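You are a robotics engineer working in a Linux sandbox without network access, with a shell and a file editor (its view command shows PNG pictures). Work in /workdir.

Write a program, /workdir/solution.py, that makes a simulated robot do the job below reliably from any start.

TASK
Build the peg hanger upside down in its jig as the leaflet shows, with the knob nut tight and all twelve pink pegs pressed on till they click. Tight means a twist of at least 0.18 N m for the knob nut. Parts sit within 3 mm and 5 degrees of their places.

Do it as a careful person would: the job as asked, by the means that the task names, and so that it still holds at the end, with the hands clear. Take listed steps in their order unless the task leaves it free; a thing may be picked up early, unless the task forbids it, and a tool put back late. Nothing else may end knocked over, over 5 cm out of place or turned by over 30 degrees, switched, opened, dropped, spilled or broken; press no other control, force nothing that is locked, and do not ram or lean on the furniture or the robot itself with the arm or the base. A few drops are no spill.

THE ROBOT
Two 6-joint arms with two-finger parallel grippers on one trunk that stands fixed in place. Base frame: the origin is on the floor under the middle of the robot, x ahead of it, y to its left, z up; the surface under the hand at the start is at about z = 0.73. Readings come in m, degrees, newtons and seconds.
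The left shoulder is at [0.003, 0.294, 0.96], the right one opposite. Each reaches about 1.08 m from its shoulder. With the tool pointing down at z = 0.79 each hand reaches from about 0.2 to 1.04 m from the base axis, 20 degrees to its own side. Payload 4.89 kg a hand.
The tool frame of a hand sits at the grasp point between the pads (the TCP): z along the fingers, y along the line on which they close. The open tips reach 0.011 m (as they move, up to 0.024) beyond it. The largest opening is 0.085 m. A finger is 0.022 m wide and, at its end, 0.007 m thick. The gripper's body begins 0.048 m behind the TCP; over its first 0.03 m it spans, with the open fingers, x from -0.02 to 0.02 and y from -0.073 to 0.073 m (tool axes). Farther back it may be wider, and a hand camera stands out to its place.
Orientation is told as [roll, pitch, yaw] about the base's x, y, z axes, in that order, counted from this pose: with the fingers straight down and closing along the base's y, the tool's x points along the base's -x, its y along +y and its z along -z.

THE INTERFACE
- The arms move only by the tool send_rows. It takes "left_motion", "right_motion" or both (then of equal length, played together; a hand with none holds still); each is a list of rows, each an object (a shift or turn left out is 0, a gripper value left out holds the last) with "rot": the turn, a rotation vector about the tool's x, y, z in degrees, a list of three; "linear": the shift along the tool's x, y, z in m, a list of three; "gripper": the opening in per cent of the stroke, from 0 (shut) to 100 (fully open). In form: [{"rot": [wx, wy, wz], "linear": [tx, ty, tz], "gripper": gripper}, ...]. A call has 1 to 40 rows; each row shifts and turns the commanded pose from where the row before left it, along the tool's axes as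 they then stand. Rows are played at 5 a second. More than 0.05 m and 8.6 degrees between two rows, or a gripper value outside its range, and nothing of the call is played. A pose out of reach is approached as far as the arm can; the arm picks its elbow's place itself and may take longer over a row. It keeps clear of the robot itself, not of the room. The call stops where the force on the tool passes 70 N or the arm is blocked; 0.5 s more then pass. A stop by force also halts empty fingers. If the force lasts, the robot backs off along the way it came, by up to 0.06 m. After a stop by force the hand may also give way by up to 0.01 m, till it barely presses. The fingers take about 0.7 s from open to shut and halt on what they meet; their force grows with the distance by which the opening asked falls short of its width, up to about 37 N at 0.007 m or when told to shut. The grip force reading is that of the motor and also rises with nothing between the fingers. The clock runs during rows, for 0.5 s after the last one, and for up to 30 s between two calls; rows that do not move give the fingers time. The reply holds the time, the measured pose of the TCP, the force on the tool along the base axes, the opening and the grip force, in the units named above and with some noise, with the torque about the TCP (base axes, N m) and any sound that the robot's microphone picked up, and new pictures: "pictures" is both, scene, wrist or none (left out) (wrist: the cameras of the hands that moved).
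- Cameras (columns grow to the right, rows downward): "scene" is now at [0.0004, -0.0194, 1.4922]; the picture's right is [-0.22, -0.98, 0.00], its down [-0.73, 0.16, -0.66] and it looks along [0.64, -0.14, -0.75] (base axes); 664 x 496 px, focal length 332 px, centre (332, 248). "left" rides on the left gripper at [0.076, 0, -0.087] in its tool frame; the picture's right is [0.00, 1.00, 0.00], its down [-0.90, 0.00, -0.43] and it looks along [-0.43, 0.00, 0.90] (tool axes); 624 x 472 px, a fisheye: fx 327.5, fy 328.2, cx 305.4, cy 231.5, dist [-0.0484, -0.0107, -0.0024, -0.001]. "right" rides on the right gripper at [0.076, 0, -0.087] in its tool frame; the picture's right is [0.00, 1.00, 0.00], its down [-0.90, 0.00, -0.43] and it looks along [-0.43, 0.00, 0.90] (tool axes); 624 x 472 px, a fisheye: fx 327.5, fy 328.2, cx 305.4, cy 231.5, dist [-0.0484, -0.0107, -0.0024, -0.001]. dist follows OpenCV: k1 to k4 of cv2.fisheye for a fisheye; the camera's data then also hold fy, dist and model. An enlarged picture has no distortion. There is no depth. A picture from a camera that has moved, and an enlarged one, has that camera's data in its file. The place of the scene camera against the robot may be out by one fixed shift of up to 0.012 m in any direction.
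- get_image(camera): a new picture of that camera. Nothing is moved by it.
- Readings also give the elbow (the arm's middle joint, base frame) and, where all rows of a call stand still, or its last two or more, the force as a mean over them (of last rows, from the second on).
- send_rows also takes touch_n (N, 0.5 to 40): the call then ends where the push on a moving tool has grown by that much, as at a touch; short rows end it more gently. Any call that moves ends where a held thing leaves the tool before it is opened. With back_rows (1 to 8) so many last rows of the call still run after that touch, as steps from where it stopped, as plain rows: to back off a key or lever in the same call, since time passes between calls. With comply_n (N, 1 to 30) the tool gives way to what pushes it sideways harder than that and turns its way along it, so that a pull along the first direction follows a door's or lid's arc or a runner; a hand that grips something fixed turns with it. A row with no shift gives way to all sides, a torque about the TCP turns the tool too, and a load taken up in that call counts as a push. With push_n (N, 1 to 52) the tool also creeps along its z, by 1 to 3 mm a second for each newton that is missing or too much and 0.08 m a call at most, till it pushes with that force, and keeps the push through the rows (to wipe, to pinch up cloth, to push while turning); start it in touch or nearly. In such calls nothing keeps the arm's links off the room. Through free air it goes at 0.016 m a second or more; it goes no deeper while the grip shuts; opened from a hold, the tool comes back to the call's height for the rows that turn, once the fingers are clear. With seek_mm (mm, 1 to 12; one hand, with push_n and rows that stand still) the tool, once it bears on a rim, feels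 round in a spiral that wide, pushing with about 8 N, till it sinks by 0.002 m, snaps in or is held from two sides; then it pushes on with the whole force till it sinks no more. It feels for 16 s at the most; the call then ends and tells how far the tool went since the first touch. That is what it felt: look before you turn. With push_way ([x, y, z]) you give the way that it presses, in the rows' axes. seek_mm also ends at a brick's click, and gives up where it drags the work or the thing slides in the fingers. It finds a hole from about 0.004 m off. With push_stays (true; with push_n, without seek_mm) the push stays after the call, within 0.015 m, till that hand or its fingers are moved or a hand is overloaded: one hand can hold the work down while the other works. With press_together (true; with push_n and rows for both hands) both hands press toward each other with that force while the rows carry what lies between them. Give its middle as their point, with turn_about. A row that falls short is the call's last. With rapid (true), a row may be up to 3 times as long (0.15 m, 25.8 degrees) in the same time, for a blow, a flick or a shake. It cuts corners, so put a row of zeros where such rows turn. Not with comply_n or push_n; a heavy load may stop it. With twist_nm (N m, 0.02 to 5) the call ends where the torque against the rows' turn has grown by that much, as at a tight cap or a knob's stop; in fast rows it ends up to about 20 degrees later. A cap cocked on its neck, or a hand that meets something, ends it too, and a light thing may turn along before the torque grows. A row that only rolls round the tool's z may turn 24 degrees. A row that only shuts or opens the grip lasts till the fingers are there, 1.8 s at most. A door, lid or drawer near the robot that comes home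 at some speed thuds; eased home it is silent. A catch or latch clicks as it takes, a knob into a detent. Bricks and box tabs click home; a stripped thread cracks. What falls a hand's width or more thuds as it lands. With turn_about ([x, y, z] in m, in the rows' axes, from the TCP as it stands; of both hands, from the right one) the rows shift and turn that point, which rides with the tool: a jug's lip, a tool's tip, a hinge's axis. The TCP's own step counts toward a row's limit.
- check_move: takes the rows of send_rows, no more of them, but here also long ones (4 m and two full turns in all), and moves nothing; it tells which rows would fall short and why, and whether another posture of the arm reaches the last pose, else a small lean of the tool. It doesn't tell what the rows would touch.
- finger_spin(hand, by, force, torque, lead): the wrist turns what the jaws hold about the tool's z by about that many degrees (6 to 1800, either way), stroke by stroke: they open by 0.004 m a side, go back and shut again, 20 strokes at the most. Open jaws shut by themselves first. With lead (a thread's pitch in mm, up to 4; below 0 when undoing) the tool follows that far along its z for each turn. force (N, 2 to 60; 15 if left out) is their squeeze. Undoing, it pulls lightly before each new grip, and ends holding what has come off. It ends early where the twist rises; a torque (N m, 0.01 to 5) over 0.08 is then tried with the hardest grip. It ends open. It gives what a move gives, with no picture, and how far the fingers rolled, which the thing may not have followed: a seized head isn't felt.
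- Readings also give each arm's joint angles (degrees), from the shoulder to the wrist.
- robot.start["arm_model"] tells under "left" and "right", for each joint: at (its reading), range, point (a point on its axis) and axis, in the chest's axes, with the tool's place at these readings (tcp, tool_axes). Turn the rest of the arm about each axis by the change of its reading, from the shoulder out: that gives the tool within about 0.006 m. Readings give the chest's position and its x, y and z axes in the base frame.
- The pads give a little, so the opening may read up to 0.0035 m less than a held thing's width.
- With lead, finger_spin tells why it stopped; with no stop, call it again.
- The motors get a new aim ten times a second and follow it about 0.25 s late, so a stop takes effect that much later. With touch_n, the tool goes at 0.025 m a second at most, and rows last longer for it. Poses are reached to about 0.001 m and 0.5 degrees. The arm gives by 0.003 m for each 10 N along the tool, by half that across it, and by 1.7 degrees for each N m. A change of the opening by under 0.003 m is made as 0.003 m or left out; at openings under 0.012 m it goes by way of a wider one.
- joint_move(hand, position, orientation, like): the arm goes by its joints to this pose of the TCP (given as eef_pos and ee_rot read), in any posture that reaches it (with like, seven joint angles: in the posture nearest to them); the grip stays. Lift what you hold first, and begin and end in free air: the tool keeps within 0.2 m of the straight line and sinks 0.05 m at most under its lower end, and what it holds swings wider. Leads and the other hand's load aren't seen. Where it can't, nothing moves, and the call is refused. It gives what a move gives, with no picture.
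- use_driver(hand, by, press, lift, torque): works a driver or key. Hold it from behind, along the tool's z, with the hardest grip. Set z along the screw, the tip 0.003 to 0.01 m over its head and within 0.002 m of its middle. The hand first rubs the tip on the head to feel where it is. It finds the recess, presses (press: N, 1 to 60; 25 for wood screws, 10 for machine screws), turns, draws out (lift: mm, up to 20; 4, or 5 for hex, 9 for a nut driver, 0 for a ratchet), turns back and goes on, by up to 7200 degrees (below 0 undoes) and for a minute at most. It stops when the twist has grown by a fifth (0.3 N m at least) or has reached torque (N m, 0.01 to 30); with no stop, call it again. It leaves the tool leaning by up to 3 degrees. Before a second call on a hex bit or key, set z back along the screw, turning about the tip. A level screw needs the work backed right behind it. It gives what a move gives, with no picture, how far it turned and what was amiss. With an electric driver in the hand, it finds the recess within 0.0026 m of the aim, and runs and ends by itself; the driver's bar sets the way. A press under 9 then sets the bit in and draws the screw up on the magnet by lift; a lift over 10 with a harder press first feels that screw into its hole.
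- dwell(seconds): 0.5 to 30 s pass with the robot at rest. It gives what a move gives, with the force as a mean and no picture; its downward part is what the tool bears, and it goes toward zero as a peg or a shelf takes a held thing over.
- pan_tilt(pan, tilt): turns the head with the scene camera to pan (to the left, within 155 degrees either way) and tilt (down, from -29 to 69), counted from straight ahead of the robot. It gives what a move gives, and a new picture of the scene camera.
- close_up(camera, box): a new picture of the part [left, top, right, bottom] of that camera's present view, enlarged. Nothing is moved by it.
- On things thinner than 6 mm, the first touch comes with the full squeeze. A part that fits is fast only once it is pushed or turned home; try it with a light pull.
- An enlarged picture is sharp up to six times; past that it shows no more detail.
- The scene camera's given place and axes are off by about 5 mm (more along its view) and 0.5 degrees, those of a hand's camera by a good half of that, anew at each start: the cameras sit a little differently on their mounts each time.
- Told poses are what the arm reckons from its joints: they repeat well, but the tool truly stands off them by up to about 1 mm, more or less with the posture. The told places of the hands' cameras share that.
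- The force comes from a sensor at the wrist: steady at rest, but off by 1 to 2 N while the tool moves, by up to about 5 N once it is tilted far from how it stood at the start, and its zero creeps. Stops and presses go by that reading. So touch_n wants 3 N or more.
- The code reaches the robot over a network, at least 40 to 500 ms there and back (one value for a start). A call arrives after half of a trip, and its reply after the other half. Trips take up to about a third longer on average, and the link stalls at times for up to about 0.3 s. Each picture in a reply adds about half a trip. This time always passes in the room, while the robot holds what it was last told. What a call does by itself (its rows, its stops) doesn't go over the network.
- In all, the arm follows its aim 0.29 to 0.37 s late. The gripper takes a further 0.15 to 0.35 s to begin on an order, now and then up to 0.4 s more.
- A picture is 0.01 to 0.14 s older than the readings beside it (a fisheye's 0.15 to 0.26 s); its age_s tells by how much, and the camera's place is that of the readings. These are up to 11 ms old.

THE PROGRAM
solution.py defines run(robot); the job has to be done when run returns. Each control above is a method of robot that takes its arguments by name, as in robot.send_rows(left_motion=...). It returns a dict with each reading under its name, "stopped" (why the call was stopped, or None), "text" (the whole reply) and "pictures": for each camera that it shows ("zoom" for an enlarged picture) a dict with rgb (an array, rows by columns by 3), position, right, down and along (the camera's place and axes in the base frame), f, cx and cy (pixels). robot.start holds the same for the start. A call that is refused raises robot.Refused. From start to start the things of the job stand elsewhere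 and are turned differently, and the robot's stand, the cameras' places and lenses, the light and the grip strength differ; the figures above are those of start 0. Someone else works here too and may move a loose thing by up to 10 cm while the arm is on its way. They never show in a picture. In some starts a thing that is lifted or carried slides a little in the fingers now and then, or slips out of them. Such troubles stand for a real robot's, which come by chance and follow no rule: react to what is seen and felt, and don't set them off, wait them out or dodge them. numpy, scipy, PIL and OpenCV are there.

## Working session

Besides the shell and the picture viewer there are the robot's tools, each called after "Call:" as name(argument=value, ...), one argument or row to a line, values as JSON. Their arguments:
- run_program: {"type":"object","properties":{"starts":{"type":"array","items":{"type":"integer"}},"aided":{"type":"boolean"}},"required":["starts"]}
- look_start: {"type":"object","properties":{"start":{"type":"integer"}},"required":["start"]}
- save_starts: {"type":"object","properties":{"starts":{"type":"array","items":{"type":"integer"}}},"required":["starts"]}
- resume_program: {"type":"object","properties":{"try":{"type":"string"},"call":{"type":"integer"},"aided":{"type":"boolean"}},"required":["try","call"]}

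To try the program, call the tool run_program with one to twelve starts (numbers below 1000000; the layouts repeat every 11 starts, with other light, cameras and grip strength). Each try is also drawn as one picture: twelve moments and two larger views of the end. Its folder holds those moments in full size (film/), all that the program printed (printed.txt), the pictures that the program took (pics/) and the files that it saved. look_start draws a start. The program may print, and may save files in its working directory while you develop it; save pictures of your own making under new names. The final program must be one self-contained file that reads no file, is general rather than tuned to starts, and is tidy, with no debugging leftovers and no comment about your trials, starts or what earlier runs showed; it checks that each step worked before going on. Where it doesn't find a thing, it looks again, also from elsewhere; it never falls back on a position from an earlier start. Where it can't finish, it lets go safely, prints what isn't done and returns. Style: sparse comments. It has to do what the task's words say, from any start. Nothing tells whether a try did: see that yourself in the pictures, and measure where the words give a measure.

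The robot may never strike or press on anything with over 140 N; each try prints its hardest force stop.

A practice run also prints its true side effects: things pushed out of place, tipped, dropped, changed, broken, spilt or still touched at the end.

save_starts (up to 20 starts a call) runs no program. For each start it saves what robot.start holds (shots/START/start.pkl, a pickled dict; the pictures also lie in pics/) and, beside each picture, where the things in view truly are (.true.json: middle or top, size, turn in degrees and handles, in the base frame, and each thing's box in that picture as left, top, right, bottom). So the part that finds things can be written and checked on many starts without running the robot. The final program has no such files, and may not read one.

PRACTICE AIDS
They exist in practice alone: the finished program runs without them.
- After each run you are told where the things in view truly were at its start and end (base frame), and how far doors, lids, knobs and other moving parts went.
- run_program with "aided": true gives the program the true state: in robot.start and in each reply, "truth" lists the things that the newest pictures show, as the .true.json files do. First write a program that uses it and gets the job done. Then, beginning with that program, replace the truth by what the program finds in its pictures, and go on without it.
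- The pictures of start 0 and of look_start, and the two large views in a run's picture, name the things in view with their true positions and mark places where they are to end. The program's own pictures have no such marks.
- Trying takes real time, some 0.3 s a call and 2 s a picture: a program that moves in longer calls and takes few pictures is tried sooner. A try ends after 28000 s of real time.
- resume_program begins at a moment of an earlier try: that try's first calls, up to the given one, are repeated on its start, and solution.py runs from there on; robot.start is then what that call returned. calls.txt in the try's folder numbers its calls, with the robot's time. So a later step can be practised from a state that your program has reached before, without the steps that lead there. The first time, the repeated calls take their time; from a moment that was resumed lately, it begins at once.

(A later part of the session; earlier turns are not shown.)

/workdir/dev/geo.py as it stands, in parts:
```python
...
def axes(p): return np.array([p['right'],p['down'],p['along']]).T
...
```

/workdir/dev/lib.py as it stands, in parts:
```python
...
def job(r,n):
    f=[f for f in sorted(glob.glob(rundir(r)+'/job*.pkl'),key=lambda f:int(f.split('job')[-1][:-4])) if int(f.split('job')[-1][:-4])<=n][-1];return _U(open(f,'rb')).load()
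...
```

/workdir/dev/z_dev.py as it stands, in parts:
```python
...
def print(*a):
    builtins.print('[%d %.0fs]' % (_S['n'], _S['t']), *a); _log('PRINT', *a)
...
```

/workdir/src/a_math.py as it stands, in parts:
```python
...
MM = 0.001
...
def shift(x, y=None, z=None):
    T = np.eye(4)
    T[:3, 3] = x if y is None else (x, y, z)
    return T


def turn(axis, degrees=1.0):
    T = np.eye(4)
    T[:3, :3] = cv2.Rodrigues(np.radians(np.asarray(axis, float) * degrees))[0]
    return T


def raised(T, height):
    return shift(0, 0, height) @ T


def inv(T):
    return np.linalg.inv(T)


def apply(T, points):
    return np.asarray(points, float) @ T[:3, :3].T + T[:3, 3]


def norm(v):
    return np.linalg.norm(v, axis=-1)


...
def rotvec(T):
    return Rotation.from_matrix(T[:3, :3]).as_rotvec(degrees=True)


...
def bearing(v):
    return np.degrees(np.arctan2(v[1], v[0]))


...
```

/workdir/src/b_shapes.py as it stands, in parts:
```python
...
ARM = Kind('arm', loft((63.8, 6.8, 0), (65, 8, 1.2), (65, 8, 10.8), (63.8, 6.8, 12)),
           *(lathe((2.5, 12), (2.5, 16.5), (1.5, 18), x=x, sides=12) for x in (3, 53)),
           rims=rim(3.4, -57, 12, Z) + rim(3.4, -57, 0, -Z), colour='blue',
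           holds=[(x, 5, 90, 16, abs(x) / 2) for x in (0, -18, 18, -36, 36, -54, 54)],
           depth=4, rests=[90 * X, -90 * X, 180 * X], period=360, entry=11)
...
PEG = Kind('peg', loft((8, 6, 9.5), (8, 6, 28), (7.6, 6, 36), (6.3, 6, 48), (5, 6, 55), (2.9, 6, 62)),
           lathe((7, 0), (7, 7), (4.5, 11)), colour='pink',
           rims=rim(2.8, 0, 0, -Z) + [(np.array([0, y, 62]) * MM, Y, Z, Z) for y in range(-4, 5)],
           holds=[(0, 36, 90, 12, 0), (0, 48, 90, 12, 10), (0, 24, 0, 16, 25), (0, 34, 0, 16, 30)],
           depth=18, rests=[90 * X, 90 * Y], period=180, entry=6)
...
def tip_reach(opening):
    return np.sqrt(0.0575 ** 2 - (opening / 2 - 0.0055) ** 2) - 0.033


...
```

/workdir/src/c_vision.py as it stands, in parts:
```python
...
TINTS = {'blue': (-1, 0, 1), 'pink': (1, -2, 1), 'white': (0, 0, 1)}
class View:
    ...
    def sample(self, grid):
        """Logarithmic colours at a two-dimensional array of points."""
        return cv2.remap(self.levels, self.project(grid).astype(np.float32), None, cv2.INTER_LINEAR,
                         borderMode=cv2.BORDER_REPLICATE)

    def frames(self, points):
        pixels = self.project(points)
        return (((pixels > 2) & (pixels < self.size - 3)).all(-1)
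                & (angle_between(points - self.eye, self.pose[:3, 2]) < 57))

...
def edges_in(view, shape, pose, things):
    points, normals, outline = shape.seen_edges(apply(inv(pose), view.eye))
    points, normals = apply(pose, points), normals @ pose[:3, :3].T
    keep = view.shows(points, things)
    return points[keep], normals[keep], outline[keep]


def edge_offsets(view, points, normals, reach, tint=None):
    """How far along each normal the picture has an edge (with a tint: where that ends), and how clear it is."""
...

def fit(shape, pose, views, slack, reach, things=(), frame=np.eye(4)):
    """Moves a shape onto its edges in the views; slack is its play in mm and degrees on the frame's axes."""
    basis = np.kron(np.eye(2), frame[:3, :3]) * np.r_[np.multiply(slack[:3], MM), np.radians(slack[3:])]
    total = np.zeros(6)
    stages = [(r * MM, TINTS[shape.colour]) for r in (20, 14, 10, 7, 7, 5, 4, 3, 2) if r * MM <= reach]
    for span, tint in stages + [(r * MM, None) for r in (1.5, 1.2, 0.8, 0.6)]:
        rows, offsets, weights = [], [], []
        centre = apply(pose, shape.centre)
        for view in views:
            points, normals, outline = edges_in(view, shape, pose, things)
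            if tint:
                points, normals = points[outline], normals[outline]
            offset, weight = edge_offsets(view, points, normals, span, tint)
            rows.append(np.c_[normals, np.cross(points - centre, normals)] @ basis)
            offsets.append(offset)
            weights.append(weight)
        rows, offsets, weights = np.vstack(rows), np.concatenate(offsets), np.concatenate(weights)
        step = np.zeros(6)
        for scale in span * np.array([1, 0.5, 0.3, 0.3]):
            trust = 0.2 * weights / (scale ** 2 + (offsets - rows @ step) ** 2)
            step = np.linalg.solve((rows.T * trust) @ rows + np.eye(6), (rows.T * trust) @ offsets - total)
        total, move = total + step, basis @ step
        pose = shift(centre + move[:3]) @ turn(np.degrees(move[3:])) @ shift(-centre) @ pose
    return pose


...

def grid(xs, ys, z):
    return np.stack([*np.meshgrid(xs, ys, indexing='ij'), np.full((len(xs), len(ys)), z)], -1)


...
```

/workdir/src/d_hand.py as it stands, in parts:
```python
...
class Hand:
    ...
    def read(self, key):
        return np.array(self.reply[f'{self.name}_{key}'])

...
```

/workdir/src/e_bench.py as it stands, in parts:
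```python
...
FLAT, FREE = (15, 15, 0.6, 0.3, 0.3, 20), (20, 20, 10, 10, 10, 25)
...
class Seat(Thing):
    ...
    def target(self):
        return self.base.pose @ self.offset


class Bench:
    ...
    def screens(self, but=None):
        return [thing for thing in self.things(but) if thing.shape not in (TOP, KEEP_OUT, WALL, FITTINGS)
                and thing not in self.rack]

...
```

```bash
cd /workdir && ls runs/014_start0/pics | wc -l; ls runs/014_start0/pics | head -6; du -sh runs/014_start0/pics; du -ch runs/014_start0/job*.pkl | tail -1
python3 - <<'EOF'
import re
p='/workdir/src/c_vision.py';s=open(p).read()
a=s.index('def fit(');b=s.index('def grid(')
s=s[:a]+'''def fit(shape, pose, views, slack, reach, things=(), axes=np.eye(4), pivot=None):
    """Moves a shape onto its edges in the views; slack is its play in mm and degrees on those axes."""
    basis = np.kron(np.eye(2), axes[:3, :3]) * np.r_[np.multiply(slack[:3], MM), np.radians(slack[3:])]
    total = np.zeros(6)
    stages = [(r * MM, TINTS[shape.colour]) for r in (20, 14, 10, 7, 7, 5, 4, 3, 2) if r * MM <= reach]
    for span, tint in stages + [(r * MM, None) for r in (1.5, 1.2, 0.8, 0.6)]:
        rows, offsets, weights = [], [], []
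        centre = apply(pose, shape.centre if pivot is None else pivot)
        for view in views:
            points, normals, outline = edges_in(view, shape, pose, things)
            if tint:
                points, normals = points[outline], normals[outline]
            offset, weight = edge_offsets(view, points, normals, span, tint)
            rows.append(np.c_[normals, np.cross(points - centre, normals)] @ basis)
            offsets.append(offset)
            weights.append(weight)
        rows, offsets, weights = np.vstack(rows), np.concatenate(offsets), np.concatenate(weights)
        step = np.zeros(6)
        for scale in span * np.array([1, 0.5, 0.3, 0.3]):
            trust = 0.2 * weights / (scale ** 2 + (offsets - rows @ step) ** 2)
            step = np.linalg.solve((rows.T * trust) @ rows + np.eye(6), (rows.T * trust) @ offsets - total)
        total, move = total + step, basis @ step
        pose = shift(centre + move[:3]) @ turn(np.degrees(move[3:])) @ shift(-centre) @ pose
    return pose


def edge_support(shape, pose, views, things=()):
    """The share of the shape's edges that the views bear out; the worst direction of edge counts most."""
    borne, expected = np.zeros(12), np.full(12, 1.0)
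    for view in views:
        points, normals, _ = edges_in(view, shape, pose, things)
        if len(points):
            tolerance = view.tolerance(points)
            offsets, weights = edge_offsets(view, points, normals, 1.5 * tolerance)
            support = np.sqrt(weights) * np.exp(-0.5 * (offsets / tolerance) ** 2)
            directions = np.radians(bearing((normals @ view.pose[:3, :2]).T))
            shares = np.cos(directions - np.arange(12)[:, None] * np.pi / 12) ** 2
            order = np.argsort(shares @ support / (shares.sum(1) + 1))
            borne, expected = borne + shares[order] @ support, expected + shares[order].sum(1)
    return float(np.sqrt(borne[0] / expected[0] * borne.sum() / expected.sum()))


def agreement(shape, pose, views, things=()):
    """From 0 to 1: how well the views show the shape at that pose, by its edges and its colour."""
    coloured = [0.0] * 2
    for view in views:
        points, normals, outline = edges_in(view, shape, pose, things)
        if outline.any():
            across = np.array([[-1], [1]]) * (1.5 * MM + view.tolerance(points))
            tints = view.sample(points[outline, None] + normals[outline, None] * across) @ TINTS[shape.colour]
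            coloured.extend(np.clip((tints[:, 0] - tints[:, 1]) / 0.3, -1, 1))
    return float(np.sqrt(edge_support(shape, pose, views, things) * max(np.mean(coloured), 0)))


def best_fit(shape, guesses, views, slack, reach, things=(), judge=agreement, **options):
    poses = [fit(shape, guess, views, slack, reach, things, **options) for guess in guesses]
    return max(((judge(shape, pose, views, things), pose) for pose in poses), key=lambda pair: pair[0])


'''+s[b:]
s=s.replace('''    def frames(self, points):''','''    def tolerance(self, points):
        return 0.35 * MM + 0.7 * norm(points.mean(0) - self.eye) / self.focal[0]

    def frames(self, points):''')
open(p,'w').write(s)
EOF
cat > /tmp/t.py <<'EOF'
exec(open('/workdir/dev/lib.py').read())
print('held')
for n,lean in ((180,0),(194,0),(208,0),(222,0),(236,0),(250,0),(265,0),(279,0),(293,10),(308,10),(322,20),(336,20),(406,0)):
    v=view(14,n);j=job(14,n);scr=[t for t in j.screens() if t not in j.loose]
    ax=turn(Z,bearing(v.tool[:,1])-90)
    g=apply(v.tool,[0,0,tip_reach(0.012)-0.018]);P=shift(g-0.036*Z)@ax
    out=[]
    for drop,pitch in ((0,0),(2.5,0),(6,0),(0,6),(0,-6),(3,12),(3,-12)):
        G=raised(P,-drop*MM)@shift(0,0,.036)@turn(Y,pitch)@shift(0,0,-.036)
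        s,Q=best_fit(PEG,[G],[v],(0.7,.4,3,.3,3,.5),0,scr,edge_support,axes=ax,pivot=.036*Z);o=inv(P)@Q
        out.append('%.2f x%.1f z%.1f p%.1f'%(s,o[0,3]*1000,o[2,3]*1000,rotvec(o)[1]))
    print(n,' | '.join(out))
print('seated')
for n in (186,200,214,228,242,257,271,285,300,314,328,343,413):
    v=view(14,n);j=job(14,n);seat=min((s for s in j.seats if s.shape is PEG),key=lambda s:norm(s.centre[:2]-v.tool[:2,3]));scr=[t for t in j.screens(seat) if t not in j.loose]
    out=[]
    for pitch in (0,6,-6,12,-12):
        s,Q=best_fit(PEG,[seat.target@turn(Y,pitch)],[v],(.8,.8,.5,5,5,3),2*MM,scr,pivot=0*Z);o=inv(seat.target)@Q
        out.append('%.2f x%.1f z%.1f p%.1f'%(s,o[0,3]*1000,o[2,3]*1000,rotvec(o)[1]))
    t=[t['tilt'] for t in v.truth if 'peg' in t['name'] and norm(np.array(t['centre'])-seat.centre)<.015]
    print(n,t,' | '.join(out))
print('arms')
vs=[view(14,n) for n in (37,39,41)];j=job(14,42)
for part,n in zip([p for p in j.loose if p.shape is ARM],(0,0,56,113,0,43)):
    scr=j.screens(part);C=shift(0,0,.006)
    hyp=[part.pose@C@r@inv(C) for r in (np.eye(4),turn(Z,180),turn(X,180),turn(X,90),turn(X,-90))]
    print([round(best_fit(ARM,[h],vs,FLAT,3*MM,scr)[0],2) for h in hyp],[round(best_fit(ARM,[h],[view(14,n)],FLAT,3*MM,scr)[0],2) for h in hyp] if n else '')
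EOF
python3 /tmp/t.py
```

```text
212
000_left.json
000_left.png
000_right.json
000_right.png
000_scene.json
000_scene.png
45M	runs/014_start0/pics
47M	total
held
180 0.89 x0.3 z0.5 p-0.6 | 0.60 x-0.1 z-2.1 p-0.0 | 0.57 x-1.0 z-4.8 p1.2 | 0.64 x-4.6 z0.5 p6.8 | 0.52 x3.6 z0.3 p-5.9 | 0.68 x-7.3 z-2.2 p11.6 | 0.37 x6.7 z-2.2 p-11.2
194 0.82 x-0.1 z-0.1 p0.0 | 0.71 x1.0 z-1.9 p-1.6 | 0.49 x-0.2 z-5.3 p0.1 | 0.61 x-4.1 z0.0 p6.3 | 0.54 x4.0 z0.2 p-6.4 | 0.66 x-8.2 z-3.1 p13.0 | 0.26 x7.7 z-1.3 p-12.5
208 0.78 x-0.7 z1.0 p1.0 | 0.90 x0.5 z-0.9 p-0.6 | 0.53 x-0.6 z-6.4 p0.8 | 0.64 x-4.0 z-0.5 p6.0 | 0.66 x3.3 z1.0 p-5.0 | 0.56 x-8.1 z-2.6 p12.6 | 0.38 x7.6 z-0.5 p-12.1
222 0.88 x0.0 z-0.3 p-0.2 | 0.71 x1.3 z-2.4 p-1.8 | 0.55 x-0.4 z-5.4 p0.4 | 0.59 x-3.1 z0.3 p4.9 | 0.53 x3.2 z-0.5 p-5.3 | 0.57 x-6.5 z-1.4 p10.6 | 0.29 x6.5 z-2.9 p-10.9
236 0.87 x0.1 z-0.0 p-0.0 | 0.70 x1.1 z-1.7 p-1.7 | 0.51 x-0.9 z-5.0 p0.9 | 0.59 x-4.4 z0.5 p6.6 | 0.53 x3.3 z0.2 p-5.5 | 0.54 x-7.7 z-1.1 p11.9 | 0.21 x6.7 z-3.1 p-10.8
250 0.84 x-0.4 z-0.7 p0.0 | 0.78 x0.5 z-2.1 p-1.2 | 0.58 x-0.9 z-5.5 p0.9 | 0.63 x-3.3 z0.3 p4.5 | 0.62 x3.1 z1.2 p-5.2 | 0.66 x-6.2 z-1.4 p9.7 | 0.45 x8.0 z-0.4 p-13.0
265 0.88 x-0.1 z-0.1 p-0.4 | 0.70 x0.9 z-2.0 p-1.6 | 0.51 x-0.5 z-5.1 p0.5 | 0.60 x-5.0 z-0.3 p7.3 | 0.58 x3.6 z0.0 p-5.7 | 0.55 x-6.3 z-1.5 p9.6 | 0.40 x7.7 z0.0 p-12.5
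279 0.79 x-1.3 z-0.2 p1.3 | 0.84 x-0.2 z-2.2 p-0.1 | 0.57 x-0.6 z-5.1 p0.8 | 0.48 x-3.8 z0.4 p5.8 | 0.59 x3.1 z-0.3 p-5.1 | 0.65 x-6.1 z-2.9 p9.8 | 0.35 x7.9 z-1.2 p-12.8
293 0.75 x-1.1 z0.4 p1.4 | 0.82 x1.2 z-2.1 p-1.8 | 0.49 x-1.2 z-6.3 p1.6 | 0.75 x-1.0 z0.2 p1.7 | 0.65 x2.8 z0.4 p-4.5 | 0.67 x-7.4 z-2.0 p12.1 | 0.41 x6.7 z-2.2 p-11.3
308 0.88 x0.3 z-0.2 p-0.3 | 0.74 x1.2 z-1.4 p-1.9 | 0.38 x-0.1 z-6.2 p-0.2 | 0.60 x-4.5 z0.0 p6.9 | 0.87 x0.2 z-0.1 p-0.5 | 0.69 x-7.1 z-2.1 p11.0 | 0.26 x7.5 z-1.8 p-11.9
322 0.86 x0.7 z-0.5 p-0.5 | 0.82 x1.6 z-1.2 p-2.1 | 0.46 x-1.0 z-6.6 p1.6 | 0.68 x-2.6 z-0.3 p4.8 | 0.68 x2.8 z-0.0 p-4.1 | 0.65 x-7.9 z-2.0 p13.1 | 0.57 x6.4 z-3.1 p-10.6
336 0.78 x-0.6 z-0.4 p1.2 | 0.87 x0.7 z-1.1 p-0.6 | 0.63 x0.9 z-5.4 p-1.1 | 0.74 x-2.3 z-0.8 p4.7 | 0.66 x3.0 z0.0 p-4.3 | 0.80 x-6.4 z-2.0 p10.6 | 0.61 x6.1 z-3.3 p-9.9
406 0.82 x-1.7 z-1.0 p1.8 | 0.87 x-0.4 z-3.0 p0.2 | 0.77 x0.8 z-4.9 p-1.2 | 0.66 x-2.7 z0.8 p3.8 | 0.51 x2.7 z-0.1 p-4.8 | 0.44 x-7.4 z-2.4 p12.1 | 0.36 x7.2 z-2.2 p-11.6
seated
186 [0] 0.95 x0.4 z0.1 p0.0 | 0.68 x0.1 z-0.2 p5.3 | 0.81 x0.7 z0.3 p-2.6 | 0.68 x0.1 z-0.2 p5.3 | 0.63 x0.7 z0.3 p-5.2
200 [0] 0.94 x0.1 z0.1 p-0.0 | 0.69 x-0.2 z-0.1 p5.2 | 0.80 x0.4 z0.3 p-2.7 | 0.69 x-0.2 z-0.1 p5.2 | 0.63 x0.4 z0.3 p-5.4
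214 [] 0.93 x0.2 z0.1 p-0.4 | 0.82 x-0.1 z0.2 p2.4 | 0.77 x0.4 z-0.1 p-2.9 | 0.69 x-0.2 z0.2 p7.0 | 0.67 x0.3 z-0.1 p-5.4
228 [0] 0.94 x0.3 z0.2 p0.2 | 0.82 x0.0 z0.3 p3.0 | 0.82 x0.5 z-0.0 p-2.5 | 0.71 x-0.1 z0.2 p7.9 | 0.71 x0.6 z-0.1 p-5.1
242 [0] 0.93 x-0.1 z0.1 p0.0 | 0.80 x-0.3 z0.3 p2.7 | 0.70 x0.2 z-0.1 p-5.2 | 0.65 x-0.5 z0.2 p7.2 | 0.70 x0.2 z-0.1 p-5.3
257 [] 0.81 x-0.0 z0.1 p1.4 | 0.93 x-0.2 z0.3 p4.1 | 0.70 x-0.0 z0.1 p-1.2 | 0.81 x-0.5 z0.3 p6.9 | 0.61 x0.2 z-0.0 p-8.6
271 [6] 0.69 x-0.0 z-0.1 p-1.2 | 0.68 x-0.0 z-0.1 p-0.5 | 0.91 x0.2 z0.2 p-6.4 | 0.58 x-0.5 z-0.1 p9.2 | 0.90 x0.4 z0.3 p-9.1
285 [0] 0.90 x-0.0 z0.1 p0.0 | 0.69 x-0.3 z-0.1 p5.3 | 0.84 x0.3 z0.3 p-2.7 | 0.69 x-0.3 z-0.1 p5.3 | 0.70 x0.4 z0.2 p-8.2
300 [] 0.92 x0.3 z-0.0 p0.3 | 0.82 x-0.0 z0.2 p3.2 | 0.84 x0.5 z-0.1 p-2.3 | 0.75 x-0.3 z0.3 p8.3 | 0.67 x0.6 z-0.1 p-5.0
314 [0] 0.94 x0.1 z0.1 p-0.1 | 0.82 x-0.2 z0.3 p2.5 | 0.72 x0.4 z-0.1 p-5.4 | 0.67 x-0.3 z0.4 p5.2 | 0.72 x0.4 z-0.1 p-5.4
328 [0] 0.95 x0.2 z-0.3 p-0.6 | 0.86 x-0.3 z-0.1 p2.2 | 0.73 x0.3 z-0.2 p-5.8 | 0.66 x-0.4 z0.0 p4.9 | 0.73 x0.3 z-0.1 p-5.8
343 [] 0.56 x-0.3 z0.2 p-3.0 | 0.50 x-0.4 z0.2 p-0.3 | 0.82 x-0.1 z0.1 p-8.4 | 0.24 x-0.0 z-0.0 p11.5 | 0.90 x0.1 z0.1 p-11.1
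413 [] 0.91 x0.8 z-0.1 p0.1 | 0.64 x-0.4 z0.1 p6.3 | 0.62 x-0.0 z-0.2 p-4.3 | 0.64 x-0.5 z0.1 p6.4 | 0.49 x-0.0 z-0.0 p-6.7
arms
[0.89, 0.81, 0.91, 0.73, 0.75] 
[0.88, 0.81, 0.9, 0.77, 0.76] 
[0.88, 0.8, 0.89, 0.72, 0.74] [0.94, 0.8, 0.94, 0.42, 0.38]
[0.87, 0.8, 0.89, 0.77, 0.78] [0.94, 0.77, 0.94, 0.44, 0.42]
[0.85, 0.81, 0.87, 0.77, 0.77] 
[0.86, 0.79, 0.87, 0.81, 0.8] [0.93, 0.8, 0.94, 0.41, 0.52]
```

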